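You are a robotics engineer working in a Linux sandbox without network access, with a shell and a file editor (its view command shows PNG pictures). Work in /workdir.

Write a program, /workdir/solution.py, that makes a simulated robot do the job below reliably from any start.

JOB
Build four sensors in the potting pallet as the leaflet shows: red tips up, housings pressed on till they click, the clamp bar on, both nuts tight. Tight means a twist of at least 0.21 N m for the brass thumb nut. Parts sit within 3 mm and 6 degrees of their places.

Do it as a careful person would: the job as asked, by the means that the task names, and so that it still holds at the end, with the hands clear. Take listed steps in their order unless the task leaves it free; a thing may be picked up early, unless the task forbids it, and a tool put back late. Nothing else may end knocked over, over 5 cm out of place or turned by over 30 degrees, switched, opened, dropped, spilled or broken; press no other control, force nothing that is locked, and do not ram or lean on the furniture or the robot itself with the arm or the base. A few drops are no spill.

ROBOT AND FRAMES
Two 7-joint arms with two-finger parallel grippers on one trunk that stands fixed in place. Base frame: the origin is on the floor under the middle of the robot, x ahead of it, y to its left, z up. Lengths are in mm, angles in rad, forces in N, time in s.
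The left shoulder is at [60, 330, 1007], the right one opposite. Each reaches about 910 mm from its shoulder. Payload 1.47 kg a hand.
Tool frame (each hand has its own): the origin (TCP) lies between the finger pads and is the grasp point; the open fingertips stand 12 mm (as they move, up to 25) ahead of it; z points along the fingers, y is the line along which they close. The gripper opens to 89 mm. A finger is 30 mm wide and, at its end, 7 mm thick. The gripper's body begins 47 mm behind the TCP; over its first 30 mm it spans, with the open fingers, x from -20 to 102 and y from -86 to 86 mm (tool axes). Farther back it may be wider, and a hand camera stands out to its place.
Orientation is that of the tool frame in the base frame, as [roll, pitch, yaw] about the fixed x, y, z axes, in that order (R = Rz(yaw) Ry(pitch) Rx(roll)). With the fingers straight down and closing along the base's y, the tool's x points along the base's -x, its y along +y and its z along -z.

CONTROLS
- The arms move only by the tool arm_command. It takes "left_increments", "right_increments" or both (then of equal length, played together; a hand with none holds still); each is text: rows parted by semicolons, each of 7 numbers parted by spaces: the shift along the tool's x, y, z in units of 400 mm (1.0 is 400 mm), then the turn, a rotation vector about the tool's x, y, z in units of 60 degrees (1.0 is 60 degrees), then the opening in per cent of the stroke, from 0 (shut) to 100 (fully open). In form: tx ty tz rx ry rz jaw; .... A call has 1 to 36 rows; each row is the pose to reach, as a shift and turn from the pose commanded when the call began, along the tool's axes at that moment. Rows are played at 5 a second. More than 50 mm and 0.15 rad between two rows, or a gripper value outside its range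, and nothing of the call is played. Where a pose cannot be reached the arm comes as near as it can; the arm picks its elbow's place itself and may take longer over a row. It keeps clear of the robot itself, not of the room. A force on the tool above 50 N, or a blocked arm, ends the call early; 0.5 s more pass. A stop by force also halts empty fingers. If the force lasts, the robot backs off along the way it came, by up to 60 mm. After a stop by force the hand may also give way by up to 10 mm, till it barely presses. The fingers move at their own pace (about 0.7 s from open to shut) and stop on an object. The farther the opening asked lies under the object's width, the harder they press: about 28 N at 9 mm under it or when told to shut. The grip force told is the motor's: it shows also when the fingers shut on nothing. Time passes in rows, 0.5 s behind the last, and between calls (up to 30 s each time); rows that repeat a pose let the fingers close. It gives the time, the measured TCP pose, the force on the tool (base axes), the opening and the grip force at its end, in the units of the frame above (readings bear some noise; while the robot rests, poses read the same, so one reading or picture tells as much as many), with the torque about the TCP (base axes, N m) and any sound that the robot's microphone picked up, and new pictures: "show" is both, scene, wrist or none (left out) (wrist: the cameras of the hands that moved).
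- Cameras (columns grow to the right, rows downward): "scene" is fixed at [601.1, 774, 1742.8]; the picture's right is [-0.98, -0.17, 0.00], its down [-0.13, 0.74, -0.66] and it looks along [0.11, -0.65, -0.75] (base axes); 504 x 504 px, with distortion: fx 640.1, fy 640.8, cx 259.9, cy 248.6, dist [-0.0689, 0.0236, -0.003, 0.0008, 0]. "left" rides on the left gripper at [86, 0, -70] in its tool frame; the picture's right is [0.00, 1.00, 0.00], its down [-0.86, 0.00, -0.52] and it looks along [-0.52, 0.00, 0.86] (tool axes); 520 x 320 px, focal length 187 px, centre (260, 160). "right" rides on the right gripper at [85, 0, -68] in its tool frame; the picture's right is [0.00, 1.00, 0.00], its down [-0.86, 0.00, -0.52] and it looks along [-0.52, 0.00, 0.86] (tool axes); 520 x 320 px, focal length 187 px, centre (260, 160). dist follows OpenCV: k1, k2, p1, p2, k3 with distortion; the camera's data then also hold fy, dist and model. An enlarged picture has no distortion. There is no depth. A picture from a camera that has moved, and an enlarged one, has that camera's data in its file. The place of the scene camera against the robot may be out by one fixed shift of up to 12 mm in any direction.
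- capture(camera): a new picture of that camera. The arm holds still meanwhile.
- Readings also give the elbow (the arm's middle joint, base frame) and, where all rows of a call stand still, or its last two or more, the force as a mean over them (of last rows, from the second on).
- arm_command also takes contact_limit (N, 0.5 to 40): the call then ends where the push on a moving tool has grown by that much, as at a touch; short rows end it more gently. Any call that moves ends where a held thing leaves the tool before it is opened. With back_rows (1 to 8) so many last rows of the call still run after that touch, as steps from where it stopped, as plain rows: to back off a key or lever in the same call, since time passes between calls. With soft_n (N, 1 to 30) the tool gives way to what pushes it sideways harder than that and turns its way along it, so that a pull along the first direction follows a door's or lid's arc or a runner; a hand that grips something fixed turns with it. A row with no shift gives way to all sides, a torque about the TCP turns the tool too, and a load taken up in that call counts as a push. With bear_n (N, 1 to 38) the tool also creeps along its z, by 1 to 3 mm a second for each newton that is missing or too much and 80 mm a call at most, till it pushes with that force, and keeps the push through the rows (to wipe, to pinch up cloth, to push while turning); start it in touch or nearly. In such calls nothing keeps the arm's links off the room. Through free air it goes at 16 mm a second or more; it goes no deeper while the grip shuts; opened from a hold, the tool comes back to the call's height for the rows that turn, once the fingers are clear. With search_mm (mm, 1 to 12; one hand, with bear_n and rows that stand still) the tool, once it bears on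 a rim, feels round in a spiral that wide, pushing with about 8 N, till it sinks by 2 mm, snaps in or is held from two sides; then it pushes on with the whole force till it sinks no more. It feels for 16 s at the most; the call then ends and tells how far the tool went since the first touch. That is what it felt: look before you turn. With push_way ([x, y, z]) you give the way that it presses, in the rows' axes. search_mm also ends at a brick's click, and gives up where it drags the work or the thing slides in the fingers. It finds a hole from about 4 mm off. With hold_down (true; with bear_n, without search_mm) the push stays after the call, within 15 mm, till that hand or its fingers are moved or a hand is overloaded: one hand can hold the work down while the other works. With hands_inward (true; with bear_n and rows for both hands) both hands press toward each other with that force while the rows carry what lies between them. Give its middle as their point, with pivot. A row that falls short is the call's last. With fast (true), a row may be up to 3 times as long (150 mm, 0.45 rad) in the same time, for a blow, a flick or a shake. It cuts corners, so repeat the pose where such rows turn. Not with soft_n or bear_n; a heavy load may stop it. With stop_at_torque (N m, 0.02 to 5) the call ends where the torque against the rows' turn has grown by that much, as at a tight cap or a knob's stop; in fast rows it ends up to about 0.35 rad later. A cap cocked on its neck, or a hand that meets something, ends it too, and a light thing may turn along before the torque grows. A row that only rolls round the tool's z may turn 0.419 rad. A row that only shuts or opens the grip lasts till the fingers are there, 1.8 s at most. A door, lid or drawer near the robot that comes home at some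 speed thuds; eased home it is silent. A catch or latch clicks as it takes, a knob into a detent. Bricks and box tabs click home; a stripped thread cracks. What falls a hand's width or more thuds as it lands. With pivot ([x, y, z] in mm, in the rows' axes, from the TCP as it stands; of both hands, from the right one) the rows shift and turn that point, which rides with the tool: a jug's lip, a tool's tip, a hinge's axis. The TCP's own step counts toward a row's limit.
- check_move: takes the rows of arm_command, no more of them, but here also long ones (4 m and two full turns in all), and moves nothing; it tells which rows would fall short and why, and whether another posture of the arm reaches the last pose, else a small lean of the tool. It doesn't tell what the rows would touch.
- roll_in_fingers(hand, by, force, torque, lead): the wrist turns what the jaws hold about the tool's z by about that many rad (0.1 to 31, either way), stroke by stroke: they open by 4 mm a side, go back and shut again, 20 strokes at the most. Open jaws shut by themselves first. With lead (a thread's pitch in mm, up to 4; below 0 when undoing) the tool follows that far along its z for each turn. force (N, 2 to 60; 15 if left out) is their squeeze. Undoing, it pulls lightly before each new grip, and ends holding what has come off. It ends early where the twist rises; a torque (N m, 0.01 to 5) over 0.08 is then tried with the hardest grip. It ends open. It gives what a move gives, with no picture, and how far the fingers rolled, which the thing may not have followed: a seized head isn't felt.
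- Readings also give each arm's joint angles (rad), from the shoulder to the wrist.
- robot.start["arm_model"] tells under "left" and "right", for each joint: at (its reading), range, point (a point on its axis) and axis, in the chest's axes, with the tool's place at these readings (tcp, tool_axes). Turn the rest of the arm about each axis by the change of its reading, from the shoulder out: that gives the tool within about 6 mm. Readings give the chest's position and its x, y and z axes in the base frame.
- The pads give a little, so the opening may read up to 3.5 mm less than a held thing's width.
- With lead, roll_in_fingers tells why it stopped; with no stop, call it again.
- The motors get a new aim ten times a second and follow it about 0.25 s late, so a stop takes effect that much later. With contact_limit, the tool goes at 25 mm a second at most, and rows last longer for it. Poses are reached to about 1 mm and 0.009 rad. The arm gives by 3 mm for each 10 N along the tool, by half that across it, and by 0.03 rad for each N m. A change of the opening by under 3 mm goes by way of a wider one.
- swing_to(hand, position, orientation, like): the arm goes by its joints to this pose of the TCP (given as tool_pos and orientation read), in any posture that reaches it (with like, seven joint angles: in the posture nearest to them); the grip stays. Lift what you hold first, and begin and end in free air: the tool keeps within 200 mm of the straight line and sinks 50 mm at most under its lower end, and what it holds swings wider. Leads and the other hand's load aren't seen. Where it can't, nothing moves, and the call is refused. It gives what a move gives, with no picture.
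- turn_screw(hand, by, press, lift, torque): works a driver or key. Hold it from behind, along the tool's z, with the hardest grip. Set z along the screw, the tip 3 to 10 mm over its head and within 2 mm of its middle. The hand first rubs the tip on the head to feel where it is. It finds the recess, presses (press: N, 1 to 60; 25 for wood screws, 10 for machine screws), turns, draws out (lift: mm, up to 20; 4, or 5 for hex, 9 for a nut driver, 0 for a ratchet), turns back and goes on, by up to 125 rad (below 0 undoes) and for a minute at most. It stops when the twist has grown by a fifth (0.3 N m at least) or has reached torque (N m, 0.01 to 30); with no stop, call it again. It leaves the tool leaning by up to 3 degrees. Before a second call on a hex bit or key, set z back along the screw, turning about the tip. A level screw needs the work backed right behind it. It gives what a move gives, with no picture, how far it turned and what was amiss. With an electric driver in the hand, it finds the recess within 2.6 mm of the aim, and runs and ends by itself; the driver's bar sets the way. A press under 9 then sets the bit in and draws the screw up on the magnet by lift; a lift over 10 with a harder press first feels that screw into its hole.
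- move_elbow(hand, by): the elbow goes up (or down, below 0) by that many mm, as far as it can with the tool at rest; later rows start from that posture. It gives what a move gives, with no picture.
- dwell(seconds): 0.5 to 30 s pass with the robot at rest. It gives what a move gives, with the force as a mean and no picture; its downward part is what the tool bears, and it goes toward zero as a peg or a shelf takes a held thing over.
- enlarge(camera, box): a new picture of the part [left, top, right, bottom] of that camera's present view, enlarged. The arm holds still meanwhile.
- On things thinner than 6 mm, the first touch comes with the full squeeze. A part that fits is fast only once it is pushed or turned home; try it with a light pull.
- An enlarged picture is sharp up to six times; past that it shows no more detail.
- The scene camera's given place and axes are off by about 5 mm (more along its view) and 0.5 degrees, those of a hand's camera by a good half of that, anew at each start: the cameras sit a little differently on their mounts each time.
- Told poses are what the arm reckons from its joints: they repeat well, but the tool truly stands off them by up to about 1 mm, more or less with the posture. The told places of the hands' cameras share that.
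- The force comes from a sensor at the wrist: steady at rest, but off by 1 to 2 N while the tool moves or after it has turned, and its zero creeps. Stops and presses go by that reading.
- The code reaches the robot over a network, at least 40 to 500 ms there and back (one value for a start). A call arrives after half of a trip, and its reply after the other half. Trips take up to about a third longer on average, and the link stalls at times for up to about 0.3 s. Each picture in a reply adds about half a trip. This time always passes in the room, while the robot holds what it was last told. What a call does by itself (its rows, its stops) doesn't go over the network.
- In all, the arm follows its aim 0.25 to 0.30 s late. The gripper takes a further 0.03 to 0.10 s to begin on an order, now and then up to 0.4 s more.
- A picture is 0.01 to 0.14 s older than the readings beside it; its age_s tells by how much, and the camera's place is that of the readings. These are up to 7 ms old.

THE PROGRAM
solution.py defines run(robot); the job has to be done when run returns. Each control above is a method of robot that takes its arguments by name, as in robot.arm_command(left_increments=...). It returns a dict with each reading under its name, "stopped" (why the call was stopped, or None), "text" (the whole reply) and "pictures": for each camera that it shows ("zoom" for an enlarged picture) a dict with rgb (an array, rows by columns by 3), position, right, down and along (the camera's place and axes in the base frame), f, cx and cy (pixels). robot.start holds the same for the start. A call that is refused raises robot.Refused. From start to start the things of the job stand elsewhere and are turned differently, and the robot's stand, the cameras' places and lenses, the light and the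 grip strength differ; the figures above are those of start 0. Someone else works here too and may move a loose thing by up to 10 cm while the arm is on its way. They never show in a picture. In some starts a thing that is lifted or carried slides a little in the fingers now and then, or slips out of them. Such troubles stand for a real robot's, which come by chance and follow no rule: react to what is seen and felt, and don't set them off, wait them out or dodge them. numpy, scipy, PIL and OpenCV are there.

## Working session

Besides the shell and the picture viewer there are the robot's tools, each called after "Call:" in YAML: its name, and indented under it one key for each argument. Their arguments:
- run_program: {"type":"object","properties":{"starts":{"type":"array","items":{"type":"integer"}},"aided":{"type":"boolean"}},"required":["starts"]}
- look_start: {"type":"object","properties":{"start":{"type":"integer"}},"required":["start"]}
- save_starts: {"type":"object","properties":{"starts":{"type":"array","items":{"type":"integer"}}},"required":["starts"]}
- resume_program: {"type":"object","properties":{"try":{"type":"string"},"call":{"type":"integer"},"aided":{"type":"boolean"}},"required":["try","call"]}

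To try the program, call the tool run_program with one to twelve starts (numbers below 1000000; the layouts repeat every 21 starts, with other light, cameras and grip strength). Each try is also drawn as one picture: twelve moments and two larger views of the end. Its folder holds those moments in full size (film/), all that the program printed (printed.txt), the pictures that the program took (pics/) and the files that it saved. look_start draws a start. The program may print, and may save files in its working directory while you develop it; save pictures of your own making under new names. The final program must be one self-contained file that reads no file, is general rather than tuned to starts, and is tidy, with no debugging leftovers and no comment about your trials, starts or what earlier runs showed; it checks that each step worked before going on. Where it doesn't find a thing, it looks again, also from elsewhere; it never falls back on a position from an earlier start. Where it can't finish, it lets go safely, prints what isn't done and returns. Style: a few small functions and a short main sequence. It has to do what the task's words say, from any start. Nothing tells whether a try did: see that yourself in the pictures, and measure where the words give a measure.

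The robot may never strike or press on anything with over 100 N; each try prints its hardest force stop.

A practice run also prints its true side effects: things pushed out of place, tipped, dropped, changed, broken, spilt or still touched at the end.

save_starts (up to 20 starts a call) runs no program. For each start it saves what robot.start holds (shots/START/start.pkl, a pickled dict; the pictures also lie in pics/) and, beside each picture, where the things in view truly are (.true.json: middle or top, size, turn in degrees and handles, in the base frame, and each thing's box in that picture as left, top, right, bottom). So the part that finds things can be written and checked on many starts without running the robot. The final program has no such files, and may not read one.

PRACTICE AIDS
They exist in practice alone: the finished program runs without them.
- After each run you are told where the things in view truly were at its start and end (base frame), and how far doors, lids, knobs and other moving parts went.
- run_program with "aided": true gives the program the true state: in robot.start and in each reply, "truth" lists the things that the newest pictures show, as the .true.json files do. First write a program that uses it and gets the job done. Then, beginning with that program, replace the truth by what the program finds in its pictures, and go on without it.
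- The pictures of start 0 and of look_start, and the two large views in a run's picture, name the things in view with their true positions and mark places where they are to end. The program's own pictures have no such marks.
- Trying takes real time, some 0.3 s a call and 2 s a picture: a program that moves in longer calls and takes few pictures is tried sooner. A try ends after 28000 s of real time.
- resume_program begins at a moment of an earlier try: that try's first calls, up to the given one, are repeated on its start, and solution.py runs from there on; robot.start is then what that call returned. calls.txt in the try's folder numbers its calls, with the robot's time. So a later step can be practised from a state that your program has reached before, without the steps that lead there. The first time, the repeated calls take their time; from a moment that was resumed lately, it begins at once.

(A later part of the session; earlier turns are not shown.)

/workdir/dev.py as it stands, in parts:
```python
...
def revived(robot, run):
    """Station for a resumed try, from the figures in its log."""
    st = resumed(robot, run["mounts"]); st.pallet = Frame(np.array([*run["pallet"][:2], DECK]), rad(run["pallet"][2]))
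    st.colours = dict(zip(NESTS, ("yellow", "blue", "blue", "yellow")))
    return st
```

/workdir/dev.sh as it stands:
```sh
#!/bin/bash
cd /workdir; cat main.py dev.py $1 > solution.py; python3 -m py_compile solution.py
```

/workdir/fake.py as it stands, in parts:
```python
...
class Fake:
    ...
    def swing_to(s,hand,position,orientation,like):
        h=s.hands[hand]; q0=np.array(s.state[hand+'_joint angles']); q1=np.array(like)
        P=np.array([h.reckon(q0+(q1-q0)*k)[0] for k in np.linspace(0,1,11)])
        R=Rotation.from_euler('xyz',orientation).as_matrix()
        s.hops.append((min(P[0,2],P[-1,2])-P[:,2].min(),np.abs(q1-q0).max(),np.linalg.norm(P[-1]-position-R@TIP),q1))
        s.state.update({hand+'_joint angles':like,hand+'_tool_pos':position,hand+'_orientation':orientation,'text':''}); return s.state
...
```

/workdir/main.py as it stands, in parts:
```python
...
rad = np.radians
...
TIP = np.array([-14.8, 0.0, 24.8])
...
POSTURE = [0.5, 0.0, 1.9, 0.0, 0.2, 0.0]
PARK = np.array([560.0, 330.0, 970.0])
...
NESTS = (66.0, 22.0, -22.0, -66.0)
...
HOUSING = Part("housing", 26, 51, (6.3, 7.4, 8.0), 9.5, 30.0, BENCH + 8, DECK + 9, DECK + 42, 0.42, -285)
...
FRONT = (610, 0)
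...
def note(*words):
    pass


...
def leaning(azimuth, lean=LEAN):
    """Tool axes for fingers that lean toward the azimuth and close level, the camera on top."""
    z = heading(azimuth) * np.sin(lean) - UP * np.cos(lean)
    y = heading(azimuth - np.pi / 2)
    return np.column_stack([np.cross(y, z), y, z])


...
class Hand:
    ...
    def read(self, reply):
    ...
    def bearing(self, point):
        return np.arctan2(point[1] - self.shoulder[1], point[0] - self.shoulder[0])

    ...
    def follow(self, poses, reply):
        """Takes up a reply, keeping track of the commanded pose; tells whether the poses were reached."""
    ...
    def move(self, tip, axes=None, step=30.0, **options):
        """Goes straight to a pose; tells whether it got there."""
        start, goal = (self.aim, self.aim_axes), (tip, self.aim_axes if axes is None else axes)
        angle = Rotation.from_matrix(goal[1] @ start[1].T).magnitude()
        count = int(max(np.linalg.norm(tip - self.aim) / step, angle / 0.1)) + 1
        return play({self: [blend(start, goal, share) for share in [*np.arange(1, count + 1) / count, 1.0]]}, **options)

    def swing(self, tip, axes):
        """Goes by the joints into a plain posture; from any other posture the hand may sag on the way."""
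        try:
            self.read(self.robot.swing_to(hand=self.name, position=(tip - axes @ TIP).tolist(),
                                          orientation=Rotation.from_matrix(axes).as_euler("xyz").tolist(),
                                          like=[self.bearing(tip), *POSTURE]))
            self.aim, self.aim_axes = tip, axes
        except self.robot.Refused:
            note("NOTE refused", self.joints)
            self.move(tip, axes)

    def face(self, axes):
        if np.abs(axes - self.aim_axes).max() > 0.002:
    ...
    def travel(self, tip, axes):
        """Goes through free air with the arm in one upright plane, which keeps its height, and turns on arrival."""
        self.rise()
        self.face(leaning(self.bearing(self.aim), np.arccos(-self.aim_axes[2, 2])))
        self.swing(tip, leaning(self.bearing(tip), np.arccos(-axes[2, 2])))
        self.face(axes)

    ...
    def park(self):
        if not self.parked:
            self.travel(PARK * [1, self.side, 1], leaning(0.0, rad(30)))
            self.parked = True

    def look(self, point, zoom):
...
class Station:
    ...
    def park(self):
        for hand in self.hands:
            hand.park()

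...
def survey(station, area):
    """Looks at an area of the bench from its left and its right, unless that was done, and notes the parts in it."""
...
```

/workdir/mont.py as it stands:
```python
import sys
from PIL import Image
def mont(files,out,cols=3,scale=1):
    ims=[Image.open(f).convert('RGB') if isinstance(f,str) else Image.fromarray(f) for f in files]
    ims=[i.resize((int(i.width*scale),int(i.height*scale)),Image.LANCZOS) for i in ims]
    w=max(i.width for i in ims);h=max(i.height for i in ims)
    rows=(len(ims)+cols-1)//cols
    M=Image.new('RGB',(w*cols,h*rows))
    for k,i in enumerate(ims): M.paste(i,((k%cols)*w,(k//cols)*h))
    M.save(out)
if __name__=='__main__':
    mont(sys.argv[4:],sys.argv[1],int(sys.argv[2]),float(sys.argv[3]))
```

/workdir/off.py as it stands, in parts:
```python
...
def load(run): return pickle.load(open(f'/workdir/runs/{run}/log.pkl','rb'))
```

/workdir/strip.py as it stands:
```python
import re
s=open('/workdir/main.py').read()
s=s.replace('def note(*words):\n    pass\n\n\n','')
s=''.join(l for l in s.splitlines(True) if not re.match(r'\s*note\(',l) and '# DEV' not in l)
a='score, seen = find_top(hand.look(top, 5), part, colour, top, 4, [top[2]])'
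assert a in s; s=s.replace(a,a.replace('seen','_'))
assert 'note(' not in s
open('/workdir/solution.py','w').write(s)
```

View /tmp/coil.png

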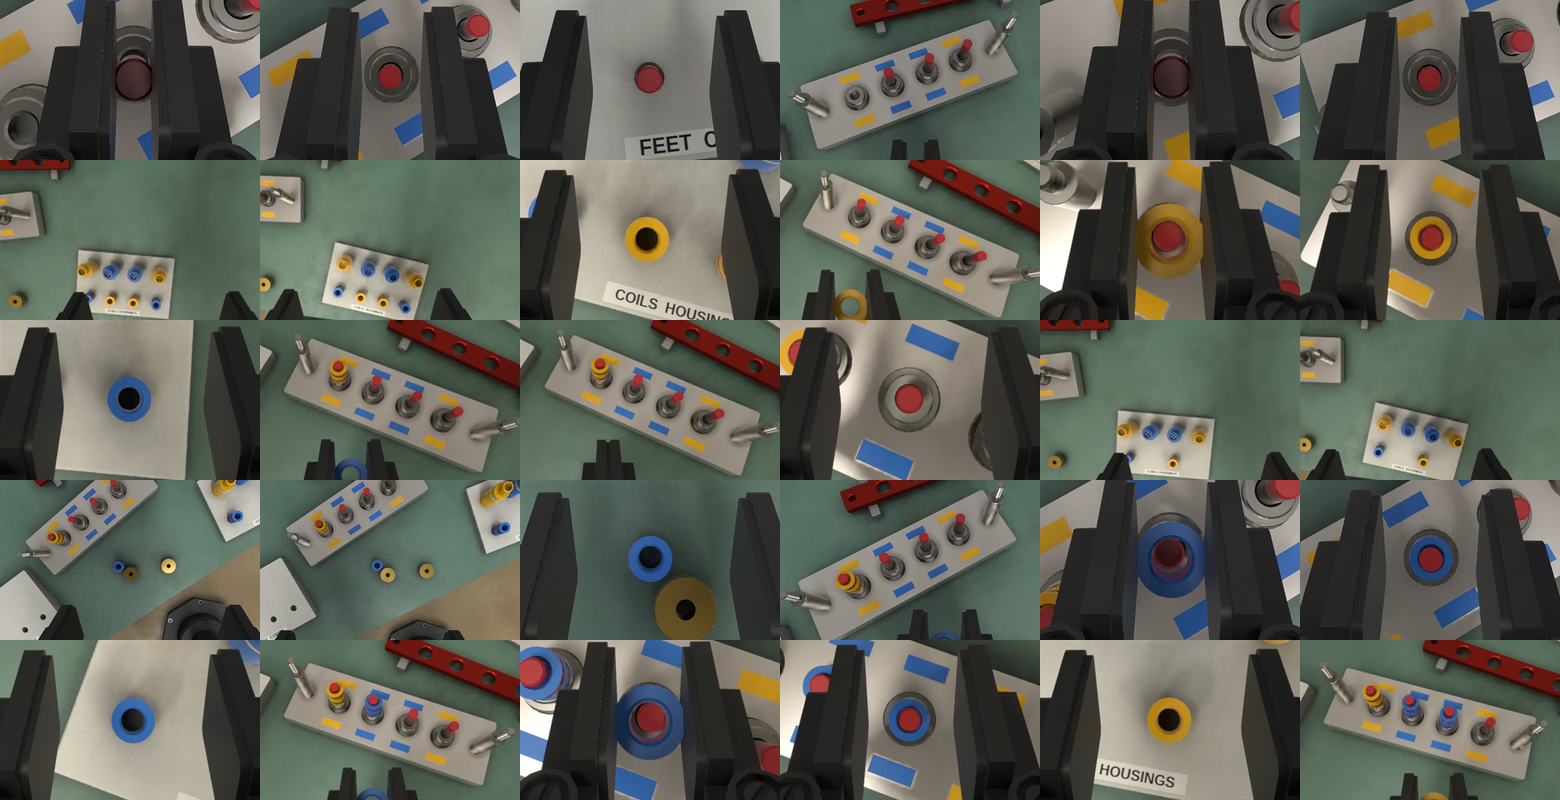

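View /tmp/pre.png

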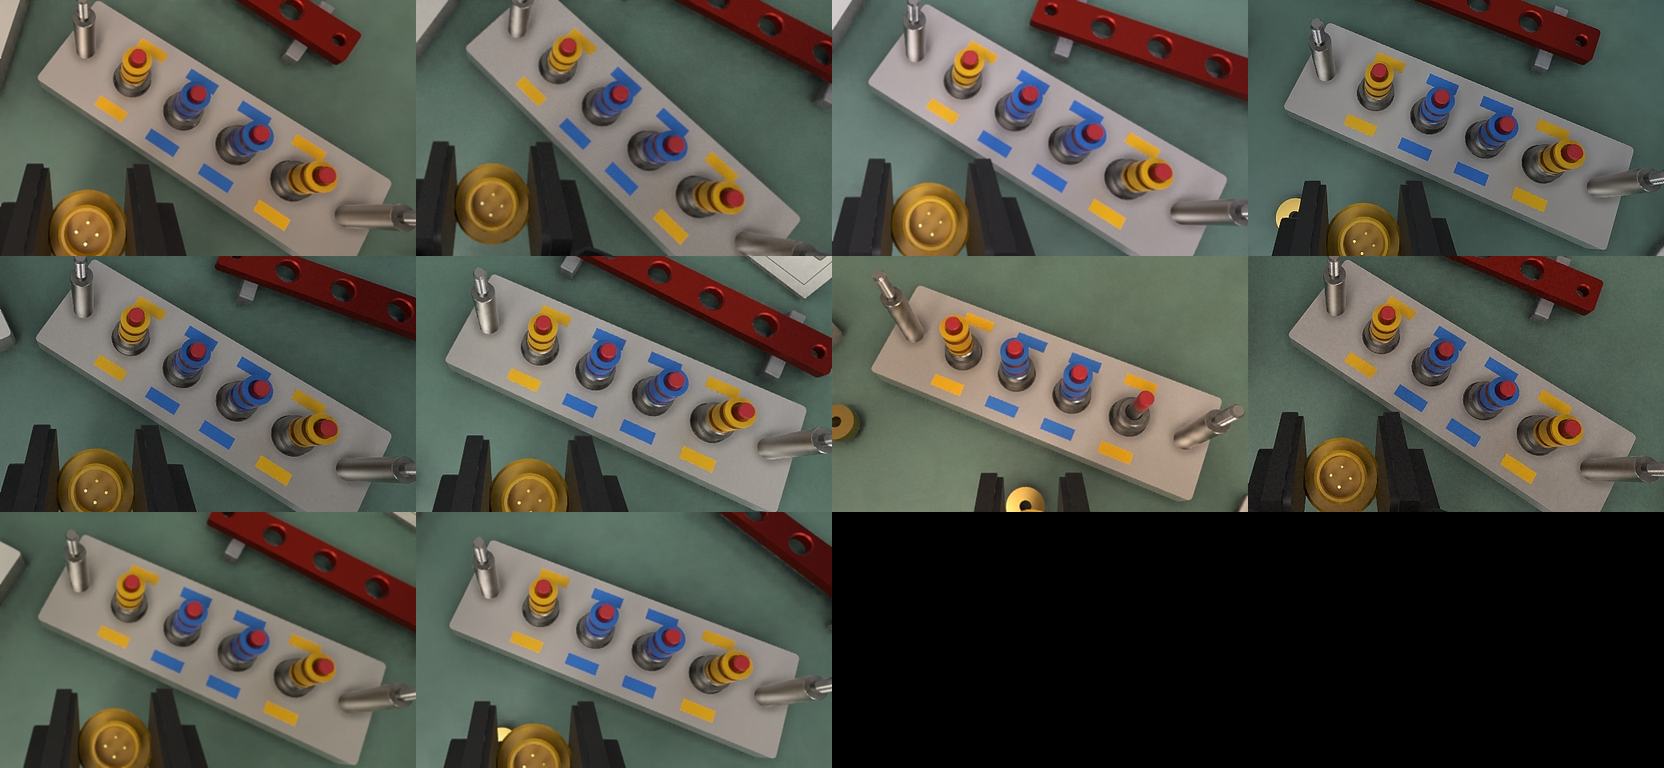

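```bash
cd /workdir && python3 - <<'E'
import glob,json,difflib,numpy as np
from mont import mont
num=lambda f:int(f.split('/')[-1].split('_')[0])
def sig(r):
    z=sorted(glob.glob(r+'/pics/*_zoom.png'),key=num); return z,[round(json.load(open(f[:-3]+'json'))['f']/187.3,1) for f in z]
_,ref=sig('runs/043_start21'); fs=[]
for r in sorted(glob.glob('runs/04[34]_start*')):
    z,s=sig(r); ops=[o for o in difflib.SequenceMatcher(None,ref,s,autojunk=False).get_opcodes() if o[0]!='equal']
    print(r,[(o[0],o[3],ref[o[1]:o[2]],s[o[3]:o[4]]) for o in ops])
print(list(enumerate(ref)))
E
cmp solution.py runs/044_start51/solution.py && cmp solution.py runs/043_start21/solution.py && echo "solution.py is the file that was tried"; grep -n "#" solution.py | cut -c1-140
```

```text
runs/043_start21 []
runs/043_start32 [('insert', 94, [], [4.0, 1.9, 1.9, 4.0])]
runs/043_start36 []
runs/043_start37 []
runs/043_start40 [('insert', 107, [], [2.4])]
runs/044_start46 []
runs/044_start51 [('insert', 64, [], [2.4, 5.0]), ('replace', 86, [2.2, 2.2], [1.7])]
runs/044_start52 []
runs/044_start54 [('insert', 13, [], [1.9, 1.9, 5.0]), ('insert', 58, [], [2.4, 5.0, 1.9, 1.9, 1.9, 1.9, 5.0, 2.4]), ('insert', 102, [], [4.0, 5.0, 2.4, 5.0, 5.0, 2.4, 4.0, 5.0, 1.9, 1.9, 1.9, 1.9, 1.9, 1.9, 4.0, 4.0, 4.0, 4.0, 4.0, 4.0]), ('delete', 130, [4.0, 5.0, 2.4, 5.0, 5.0], []), ('delete', 132, [2.4], [])]
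runs/044_start62 [('insert', 23, [], [5.0, 1.9, 1.9]), ('insert', 87, [], [1.5, 1.7, 1.7])]
[(0, 1.7), (1, 2.2), (2, 2.1), (3, 2.1), (4, 2.3), (5, 2.8), (6, 1.7), (7, 2.2), (8, 2.1), (9, 2.1), (10, 2.3), (11, 2.8), (12, 2.2), (13, 1.9), (14, 1.9), (15, 5.0), (16, 2.4), (17, 5.0), (18, 5.0), (19, 5.0), (20, 2.4), (21, 5.0), (22, 5.0), (23, 5.0), (24, 2.4), (25, 5.0), (26, 5.0), (27, 5.0), (28, 2.4), (29, 5.0), (30, 5.0), (31, 5.0), (32, 2.4), (33, 5.0), (34, 5.0), (35, 5.0), (36, 2.4), (37, 5.0), (38, 5.0), (39, 5.0), (40, 2.4), (41, 5.0), (42, 5.0), (43, 5.0), (44, 2.4), (45, 5.0), (46, 5.0), (47, 1.9), (48, 1.9), (49, 5.0), (50, 2.4), (51, 5.0), (52, 5.0), (53, 5.0), (54, 2.4), (55, 5.0), (56, 5.0), (57, 5.0), (58, 2.4), (59, 5.0), (60, 5.0), (61, 5.0), (62, 2.4), (63, 5.0), (64, 5.0), (65, 5.0), (66, 2.4), (67, 5.0), (68, 5.0), (69, 5.0), (70, 2.4), (71, 5.0), (72, 5.0), (73, 5.0), (74, 2.4), (75, 5.0), (76, 5.0), (77, 5.0), (78, 2.4), (79, 5.0), (80, 5.0), (81, 1.5), (82, 1.7), (83, 1.7), (84, 2.2), (85, 2.2), (86, 1.7), (87, 1.7), (88, 2.2), (89, 2.2), (90, 1.9), (91, 1.9), (92, 1.9), (93, 4.0), (94, 5.0), (95, 2.4), (96, 5.0), (97, 5.0), (98, 2.4), (99, 4.0), (100, 5.0), (101, 2.4), (102, 5.0), (103, 5.0), (104, 2.4), (105, 2.4), (106, 2.4)]
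solution.py is the file that was tried
19:# The hand, in tool axes.
29:# The bench and the pallet; places on the pallet count along it, to the left.
39:# rings: circles on the top face; face: radius at which that face shows its colour;
40:# depth: how far the tip reaches below the top; tray: height that the part stands on;
41:# seat: height of its foot when built in; entry: height of its foot where it begins to go in;
42:# plain: how well its top shows from afar; home: the side on which it is looked for first.
50:# Each stretch of a part's side as (from, to, radius), upward from its middle; the first shows its colour.
59:PLAY = 6.0  # how much wider than a part the fingers open round it
61:TIGHT = 0.21  # N m
63:# The clamp bar, and the height of its top when it is on.
67:PINCH_GAP = 7.5  # from the fingers to the bar's end before they close in
68:DRAW = 10.0  # how far the bar is drawn nearer at a time
111:# ---------------------------------------------------------------- seeing
228:    green = np.fmax.reduce([tint(image, "green") + 0 * image[..., 0] for image, _ in plans])  # nan where unseen
295:            return None  # one row of marks alone may be either row
346:# ---------------------------------------------------------------- moving
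525:# ---------------------------------------------------------------- the pallet
551:                out.append((off - 0.88 * off.mean(0))[:, :2].ravel())  # each pose of the arm has its own error
638:# ---------------------------------------------------------------- the clamp bar
651:            if bar and max(abs(bar.at(along)[2] - DECK) for along in STUDS) < 5.5:  # it lies on its stand
658:# room: how far the hand then stays from the loaded pallet.
734:        seen = locate_bar([hand.look(bar.at(50 * hand.side), 2.2)], bar, 3) or bar  # each arm has its own error
848:# ---------------------------------------------------------------- round parts
850:# top: where the part's top is, or would be if it stood there; way: where its top points.
975:# use: a grip serves to "tip" a part a quarter turn toward upright, to "carry" it, or only to "drag" it.
1222:# ---------------------------------------------------------------- the nuts
1327:# ---------------------------------------------------------------- the job
```

```bash
cd /workdir && python3 - <<'E'
import glob
from mont import mont
num=lambda f:int(f.split('/')[-1].split('_')[0])
Z=lambda r:sorted(glob.glob(f'runs/{r}/pics/*_zoom.png'),key=num)
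z=Z('044_start54'); mont(z[102:130]+z[13:15],'/tmp/a.png',6,0.5)
mont(z[13:19]+Z('043_start32')[91:97]+Z('044_start51')[61:67]+Z('044_start62')[21:27],'/tmp/b.png',6,0.5)
E
```

```text
(no output)
```

View /tmp/a.png

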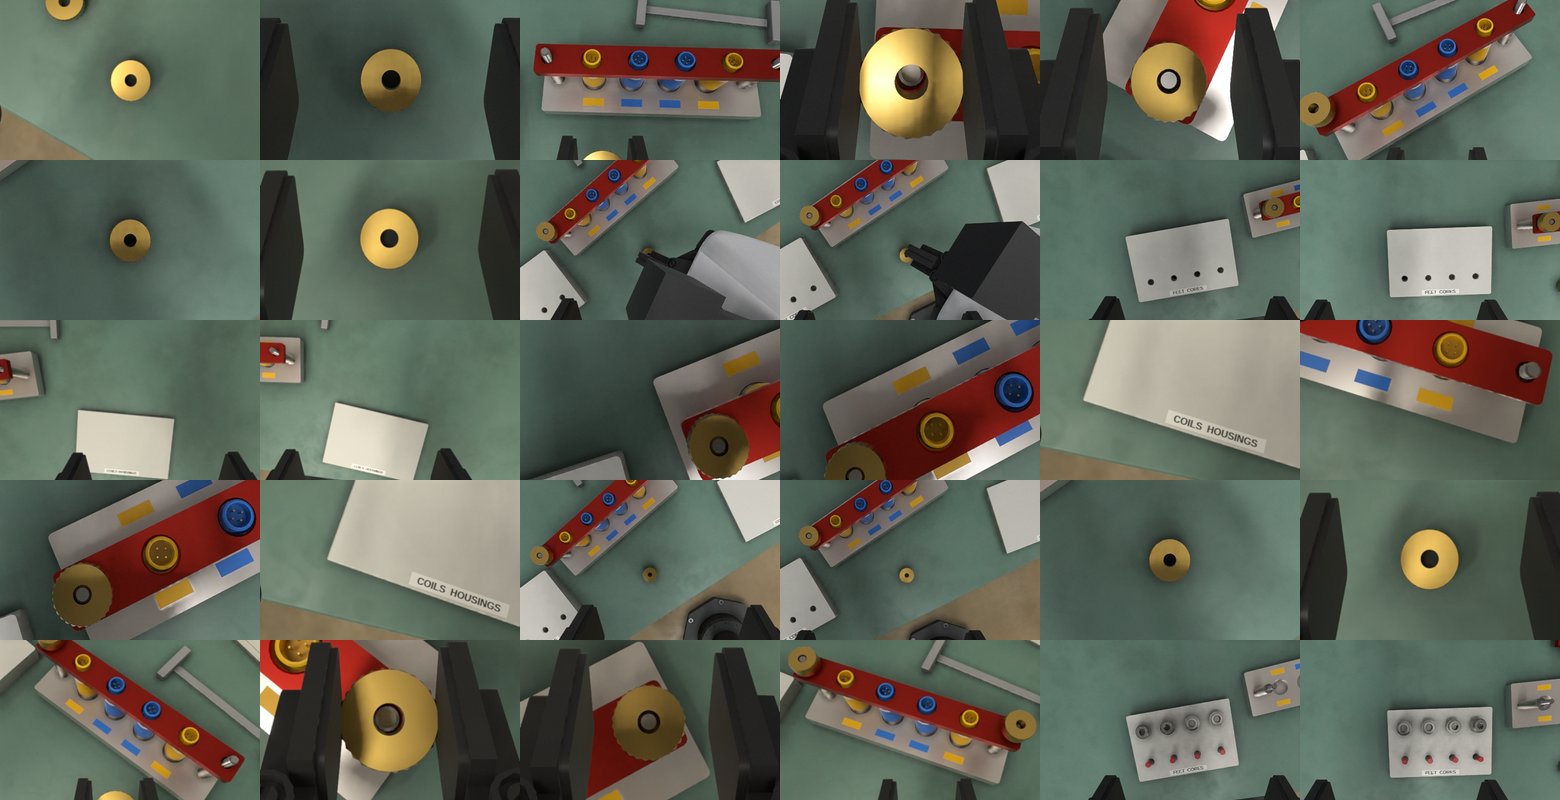

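View /tmp/b.png

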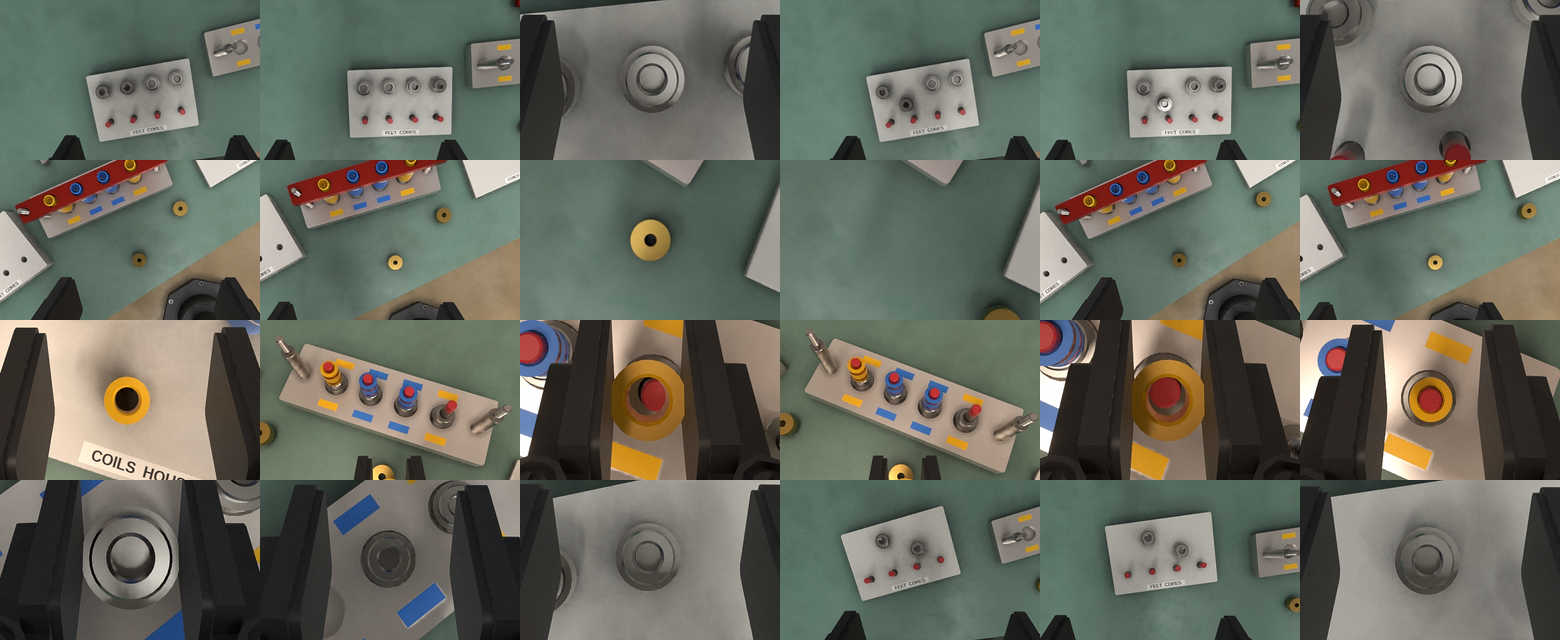

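```bash
cd /workdir && python3 - <<'E'
import glob,json
from mont import mont
num=lambda f:int(f.split('/')[-1].split('_')[0])
z=sorted(glob.glob('runs/044_start54/pics/*_zoom.png'),key=num)
C=[l.split() for l in open('runs/044_start54/calls.txt')]
en=[i for i,c in enumerate(C) if c[3]=='enlarge']
for k in range(107,125): print(k,'call',C[en[k]][:2],json.load(open(z[k][:-3]+'json'))['position'],'| then',' '.join(f"{c[3][:5]}@{c[1]}" for c in C[en[k]+1:en[k+1]][:14]))
mont(z[108:112],'/tmp/a.png',2,1.2)
E
```

```text
107 call ['554', '905.4'] [629.7, 53.3, 1014.3] | then arm_c@909.0 arm_c@911.4 arm_c@915.8 arm_c@920.0 arm_c@924.3 arm_c@928.5 arm_c@932.8 arm_c@937.0 arm_c@941.2 arm_c@945.5 arm_c@949.7 arm_c@953.9 arm_c@958.1 arm_c@962.4
108 call ['602', '1082.3'] [605.4, 11.4, 1014.6] | then arm_c@1087.5 arm_c@1090.4 arm_c@1093.0 swing@1095.4 swing@1097.9 arm_c@1101.1
109 call ['609', '1101.2'] [604.4, 17.8, 972.3] | then arm_c@1102.5 arm_c@1107.1 arm_c@1108.3 arm_c@1110.2 arm_c@1112.6 swing@1113.4 arm_c@1115.8 arm_c@1118.7 arm_c@1119.8
110 call ['619', '1119.8'] [619.4, 3.8, 1094.8] | then arm_c@1120.9 swing@1122.0
111 call ['622', '1122.1'] [620.0, 44.3, 1091.1] | then arm_c@1130.0 swing@1131.2
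112 call ['625', '1131.3'] [689.6, 240.0, 1090.5] | then swing@1132.9
113 call ['627', '1132.9'] [690.2, 328.9, 1090.8] | then swing@1142.5 arm_c@1144.1 swing@1146.6
114 call ['631', '1146.7'] [689.6, -328.5, 1089.4] | then swing@1148.6
115 call ['633', '1148.7'] [690.5, -240.6, 1089.5] | then swing@1163.4 swing@1165.1 arm_c@1166.1
116 call ['637', '1166.2'] [748.7, 143.5, 1014.8] | then swing@1168.5 arm_c@1169.5
117 call ['640', '1169.6'] [743.8, 84.1, 1013.8] | then swing@1173.5 swing@1175.2 arm_c@1176.2
118 call ['644', '1176.3'] [568.1, -227.7, 1012.8] | then swing@1180.0 arm_c@1181.1
119 call ['647', '1181.1'] [711.3, -49.2, 1012.7] | then swing@1184.8 swing@1187.2 arm_c@1188.3
120 call ['651', '1188.4'] [728.2, 93.6, 1014.5] | then swing@1191.2 swing@1193.8 arm_c@1194.8
121 call ['655', '1194.9'] [566.5, -210.5, 1013.3] | then swing@1198.6 arm_c@1199.6 swing@1201.3
122 call ['659', '1201.3'] [619.7, -46.1, 1091.3] | then swing@1203.2
123 call ['661', '1203.3'] [620.3, 42.8, 1090.8] | then swing@1213.5 arm_c@1214.5
124 call ['664', '1214.6'] [605.2, 13.5, 1014.4] | then arm_c@1219.9 arm_c@1222.8 arm_c@1225.4 swing@1227.9 swing@1230.2 arm_c@1232.8
```

View /tmp/a.png

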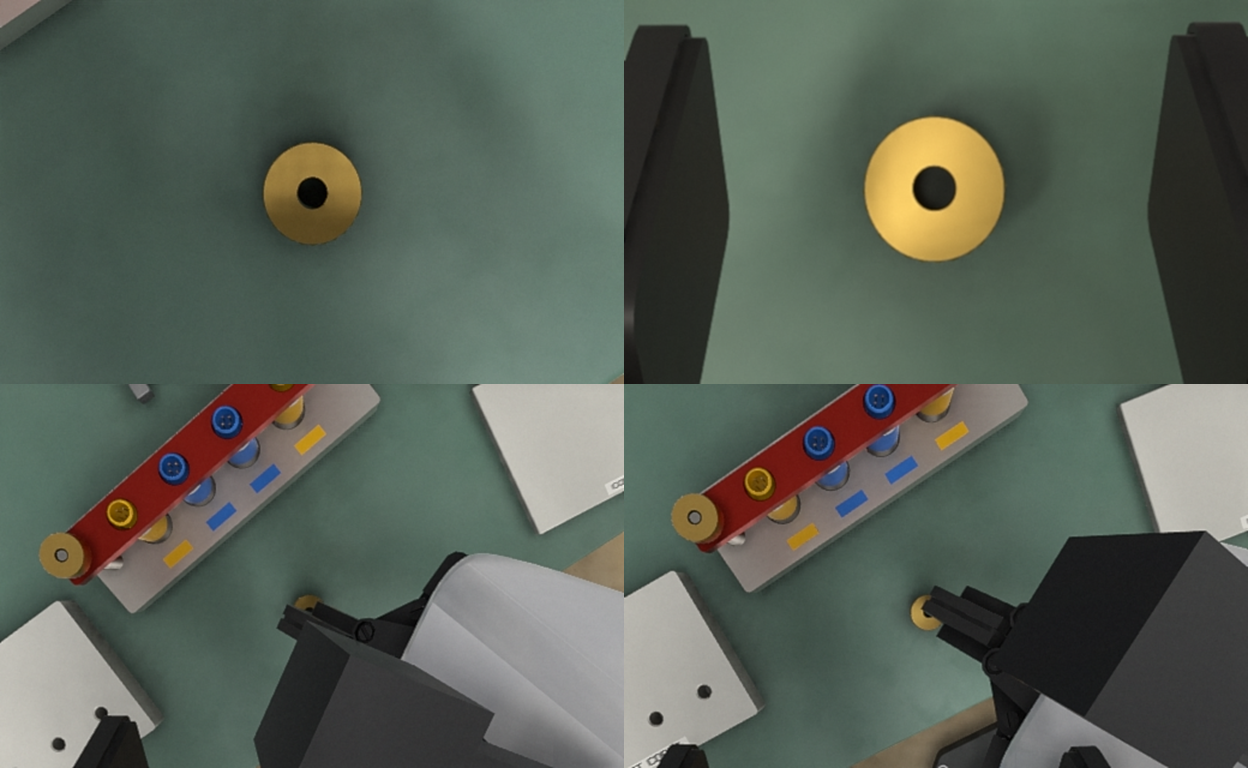

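```bash
cd /workdir && python3 - <<'E'
s=open('main.py').read()
def rep(a,b):
    global s
    assert s.count(a)==1,(a,s.count(a)); s=s.replace(a,b)
rep('''        try:
            self.read(self.robot.swing_to(hand=self.name, position=(tip - axes @ TIP).tolist(),
                                          orientation=Rotation.from_matrix(axes).as_euler("xyz").tolist(),
                                          like=[self.bearing(tip), *POSTURE]))
            self.aim, self.aim_axes = tip, axes
        except self.robot.Refused:
            note("NOTE refused", self.joints)
            self.move(tip, axes)
''','''        goal = {"position": (tip - axes @ TIP).tolist(), "like": [self.bearing(tip), *POSTURE],
                "orientation": Rotation.from_matrix(axes).as_euler("xyz").tolist()}
        try:
            for _ in range(2):  # a swing ends early where a held thing leaves the fingers
                if self.follow([(tip, axes)], self.robot.swing_to(hand=self.name, **goal)):
                    return
        except self.robot.Refused:
            note("NOTE refused", self.joints)
            self.move(tip, axes)
''')
rep('''            self.travel(PARK * [1, self.side, 1], leaning(0.0, rad(30)))
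            self.parked = True
''','''            spot = PARK * [1, self.side, 1]
            self.travel(spot, leaning(0.0, rad(30)))
            self.parked = np.linalg.norm(self.tip - spot) < 10
''')
open('main.py','w').write(s)
E
cat > t18.py <<'E'
RUN = dict(mounts=[[0]*6,[0]*6], pallet=[730.5, 13, 6])
def trial(robot):
    st = revived(robot, RUN); st.built = [(HOUSING, a) for a in NESTS]
    note("start", robot.start.get("text", "")[:300], st.right.opening, st.right.tip)
    st.right.jaw = 0; st.left.parked = True
    st.right.park(); note("parked", st.right.parked, st.right.tip, st.right.opening)
    survey(st, FRONT); st.park()
E
./dev.sh t18.py
python3 - <<'E'
import pickle,glob,re
for r in sorted(glob.glob('/workdir/runs/0[34][1489]_start*/log.txt')):
    L=[l for l in open(r) if '>> swing_to' in l]
    print(r.split('/')[-2],len(L),sorted({re.sub(r'[-\d.]+','#',l.split('swing_to')[1].strip())[:150] for l in L}))
E
```

```text
031_start1 0 []
034_start17 0 []
034_start18 0 []
034_start20 0 []
034_start33 0 []
034_start34 0 []
034_start35 0 []
038_start22 0 []
038_start23 0 []
038_start24 0 []
038_start25 0 []
038_start30 0 []
038_start41 0 []
039_start22 0 []
041_start26 0 []
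041_start27 0 []
041_start28 0 []
041_start29 0 []
041_start31 0 []
```

Call:
resume_program:
  try: "044_start54"
  call: 614

```text
start 54: the program ran to its end; ended at 1134 s after 8 calls; force stops 0; side effects: none; picture: runs/045_start54/film.png
truly, at the start (base frame, mm): potting pallet middle [732.0, 13.0, 784.0], turned -84.0 degrees; sensor foot middle [681.0, 334.0, 772.0], turned -88.0 degrees; red-tipped core middle [623.0, 332.0, 765.0], turned -88.0 degrees; yellow coil middle [580.0, -245.0, 759.0], turned -96.0 degrees; sensor foot middle [682.0, 290.0, 772.0], turned -88.0 degrees; red-tipped core middle [625.0, 288.0, 765.0], turned -88.0 degrees; blue coil middle [584.0, -201.0, 759.0], turned -96.0 degrees; sensor foot middle [684.0, 246.0, 772.0], turned -88.0 degrees; red-tipped core middle [626.0, 244.0, 765.0], turned -88.0 degrees; blue coil middle [571.0, -333.0, 759.0], turned -96.0 degrees; sensor foot middle [685.0, 202.0, 772.0], turned -88.0 degrees; red-tipped core middle [627.0, 200.0, 765.0], turned -88.0 degrees; yellow coil middle [575.0, -289.0, 759.0], turned -96.0 degrees; clamp bar middle [839.0, -58.0, 756.0], turned -90.0 degrees; yellow sensor housing middle [629.0, -338.0, 773.0], turned -96.0 degrees; blue sensor housing middle [633.0, -295.0, 773.0], turned -96.0 degrees
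truly, at the end (base frame, mm): potting pallet middle [731.0, 14.0, 784.0], turned -84.0 degrees; sensor foot middle [729.0, 36.0, 764.0], turned -102.0 degrees; red-tipped core middle [739.0, -52.0, 782.0], turned -117.0 degrees; yellow coil middle [725.0, 80.0, 785.0], turned -73.0 degrees; sensor foot middle [739.0, -52.0, 764.0], turned -113.0 degrees; red-tipped core middle [725.0, 79.0, 782.0], turned -98.0 degrees; blue coil middle [734.0, -8.0, 785.0], turned -83.0 degrees; sensor foot middle [725.0, 79.0, 764.0], turned -81.0 degrees; red-tipped core middle [734.0, -8.0, 782.0], turned -106.0 degrees; blue coil middle [730.0, 35.0, 785.0], turned -67.0 degrees; sensor foot middle [734.0, -8.0, 764.0], turned -108.0 degrees; red-tipped core middle [729.0, 36.0, 782.0], turned -98.0 degrees; yellow coil middle [739.0, -51.0, 785.0], turned -78.0 degrees; clamp bar middle [731.0, 14.0, 811.0], turned -84.0 degrees; yellow sensor housing middle [725.0, 79.0, 794.0], turned -63.0 degrees; blue sensor housing middle [729.0, 36.0, 794.0], turned -75.0 degrees
```

```bash
cd /workdir; cut -c1-330 runs/045_start54/log.txt; cat runs/045_start54/calls.txt | tail -14
```

```text
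[0 t0 v-1] start clock: 1112.6
left_tool_pos: [560.4, 329.5, 999.2]
left_orientation: [3.14, -0.522, 0.0]
left_ft_force: [-0.4, 0.2, -0.4]
left_wrist_torque: [0.0, -0.1, -0.01]
left_opening: 19.6
left_finger_force: 0.1
left_joint angles: [-0.002, -0.227, 0.002, 2.396, 0.003, 0.45, -0.002]
left_elbow: [45.1, 330.1, 1 0.00 [601.06  15.28 875.1 ]
[1 t1113 v-1]   >> swing_to stopped (right hand): the held thing left the tool; the commanded pose is now the measured one
[2 t1115 v-1] parked True [ 559.64 -330.31  970.12] 0.00
[7 t1122 v1] survey (610, 0) nutb:1.04@598,18,740 foog:0.73@623,199,748
609 1101.2 s enlarge
610 1102.5 s arm_command
611 1107.1 s arm_command
612 1108.3 s arm_command
613 1110.2 s arm_command
614 1112.6 s arm_command
615 1113.4 s swing_to
616 1115.1 s swing_to
617 1117.7 s arm_command
618 1120.0 s swing_to
619 1120.1 s enlarge
620 1122.1 s swing_to
621 1122.1 s enlarge
622 1133.8 s swing_to
```

```bash
cd /workdir && python3 strip.py && python3 -m py_compile solution.py && cp solution.py final_v10.py && cp main.py main_v10.py && diff final_v9.py solution.py; grep -c "note(\|DEV\|pickle" solution.py
```

```text
465a466,467
>         goal = {"position": (tip - axes @ TIP).tolist(), "like": [self.bearing(tip), *POSTURE],
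>                 "orientation": Rotation.from_matrix(axes).as_euler("xyz").tolist()}
467,470c469,471
<             self.read(self.robot.swing_to(hand=self.name, position=(tip - axes @ TIP).tolist(),
<                                           orientation=Rotation.from_matrix(axes).as_euler("xyz").tolist(),
<                                           like=[self.bearing(tip), *POSTURE]))
<             self.aim, self.aim_axes = tip, axes
---
>             for _ in range(2):  # a swing ends early where a held thing leaves the fingers
>                 if self.follow([(tip, axes)], self.robot.swing_to(hand=self.name, **goal)):
>                     return
504,505c505,507
<             self.travel(PARK * [1, self.side, 1], leaning(0.0, rad(30)))
<             self.parked = True
---
>             spot = PARK * [1, self.side, 1]
>             self.travel(spot, leaning(0.0, rad(30)))
>             self.parked = np.linalg.norm(self.tip - spot) < 10
0
```

```bash
cd /workdir && cmp solution.py final_v10.py && wc solution.py && python3 -c "import ast;ast.parse(open('solution.py').read())" && cat mont.py && ls runs | tail -5
```

```text
 1362  7888 62966 solution.py
import sys
from PIL import Image
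def mont(files,out,cols=3,scale=1):
    ims=[Image.open(f).convert('RGB') if isinstance(f,str) else Image.fromarray(f) for f in files]
    ims=[i.resize((int(i.width*scale),int(i.height*scale)),Image.LANCZOS) for i in ims]
    w=max(i.width for i in ims);h=max(i.height for i in ims)
    rows=(len(ims)+cols-1)//cols
    M=Image.new('RGB',(w*cols,h*rows))
    for k,i in enumerate(ims): M.paste(i,((k%cols)*w,(k//cols)*h))
    M.save(out)
if __name__=='__main__':
    mont(sys.argv[4:],sys.argv[1],int(sys.argv[2]),float(sys.argv[3]))
044_start51
044_start52
044_start54
044_start62
045_start54
```

```bash
cd /workdir && diff final_v9.py final_v10.py
```

```text
465a466,467
>         goal = {"position": (tip - axes @ TIP).tolist(), "like": [self.bearing(tip), *POSTURE],
>                 "orientation": Rotation.from_matrix(axes).as_euler("xyz").tolist()}
467,470c469,471
<             self.read(self.robot.swing_to(hand=self.name, position=(tip - axes @ TIP).tolist(),
<                                           orientation=Rotation.from_matrix(axes).as_euler("xyz").tolist(),
<                                           like=[self.bearing(tip), *POSTURE]))
<             self.aim, self.aim_axes = tip, axes
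---
>             for _ in range(2):  # a swing ends early where a held thing leaves the fingers
>                 if self.follow([(tip, axes)], self.robot.swing_to(hand=self.name, **goal)):
>                     return
504,505c505,507
<             self.travel(PARK * [1, self.side, 1], leaning(0.0, rad(30)))
<             self.parked = True
---
>             spot = PARK * [1, self.side, 1]
>             self.travel(spot, leaning(0.0, rad(30)))
>             self.parked = np.linalg.norm(self.tip - spot) < 10
```

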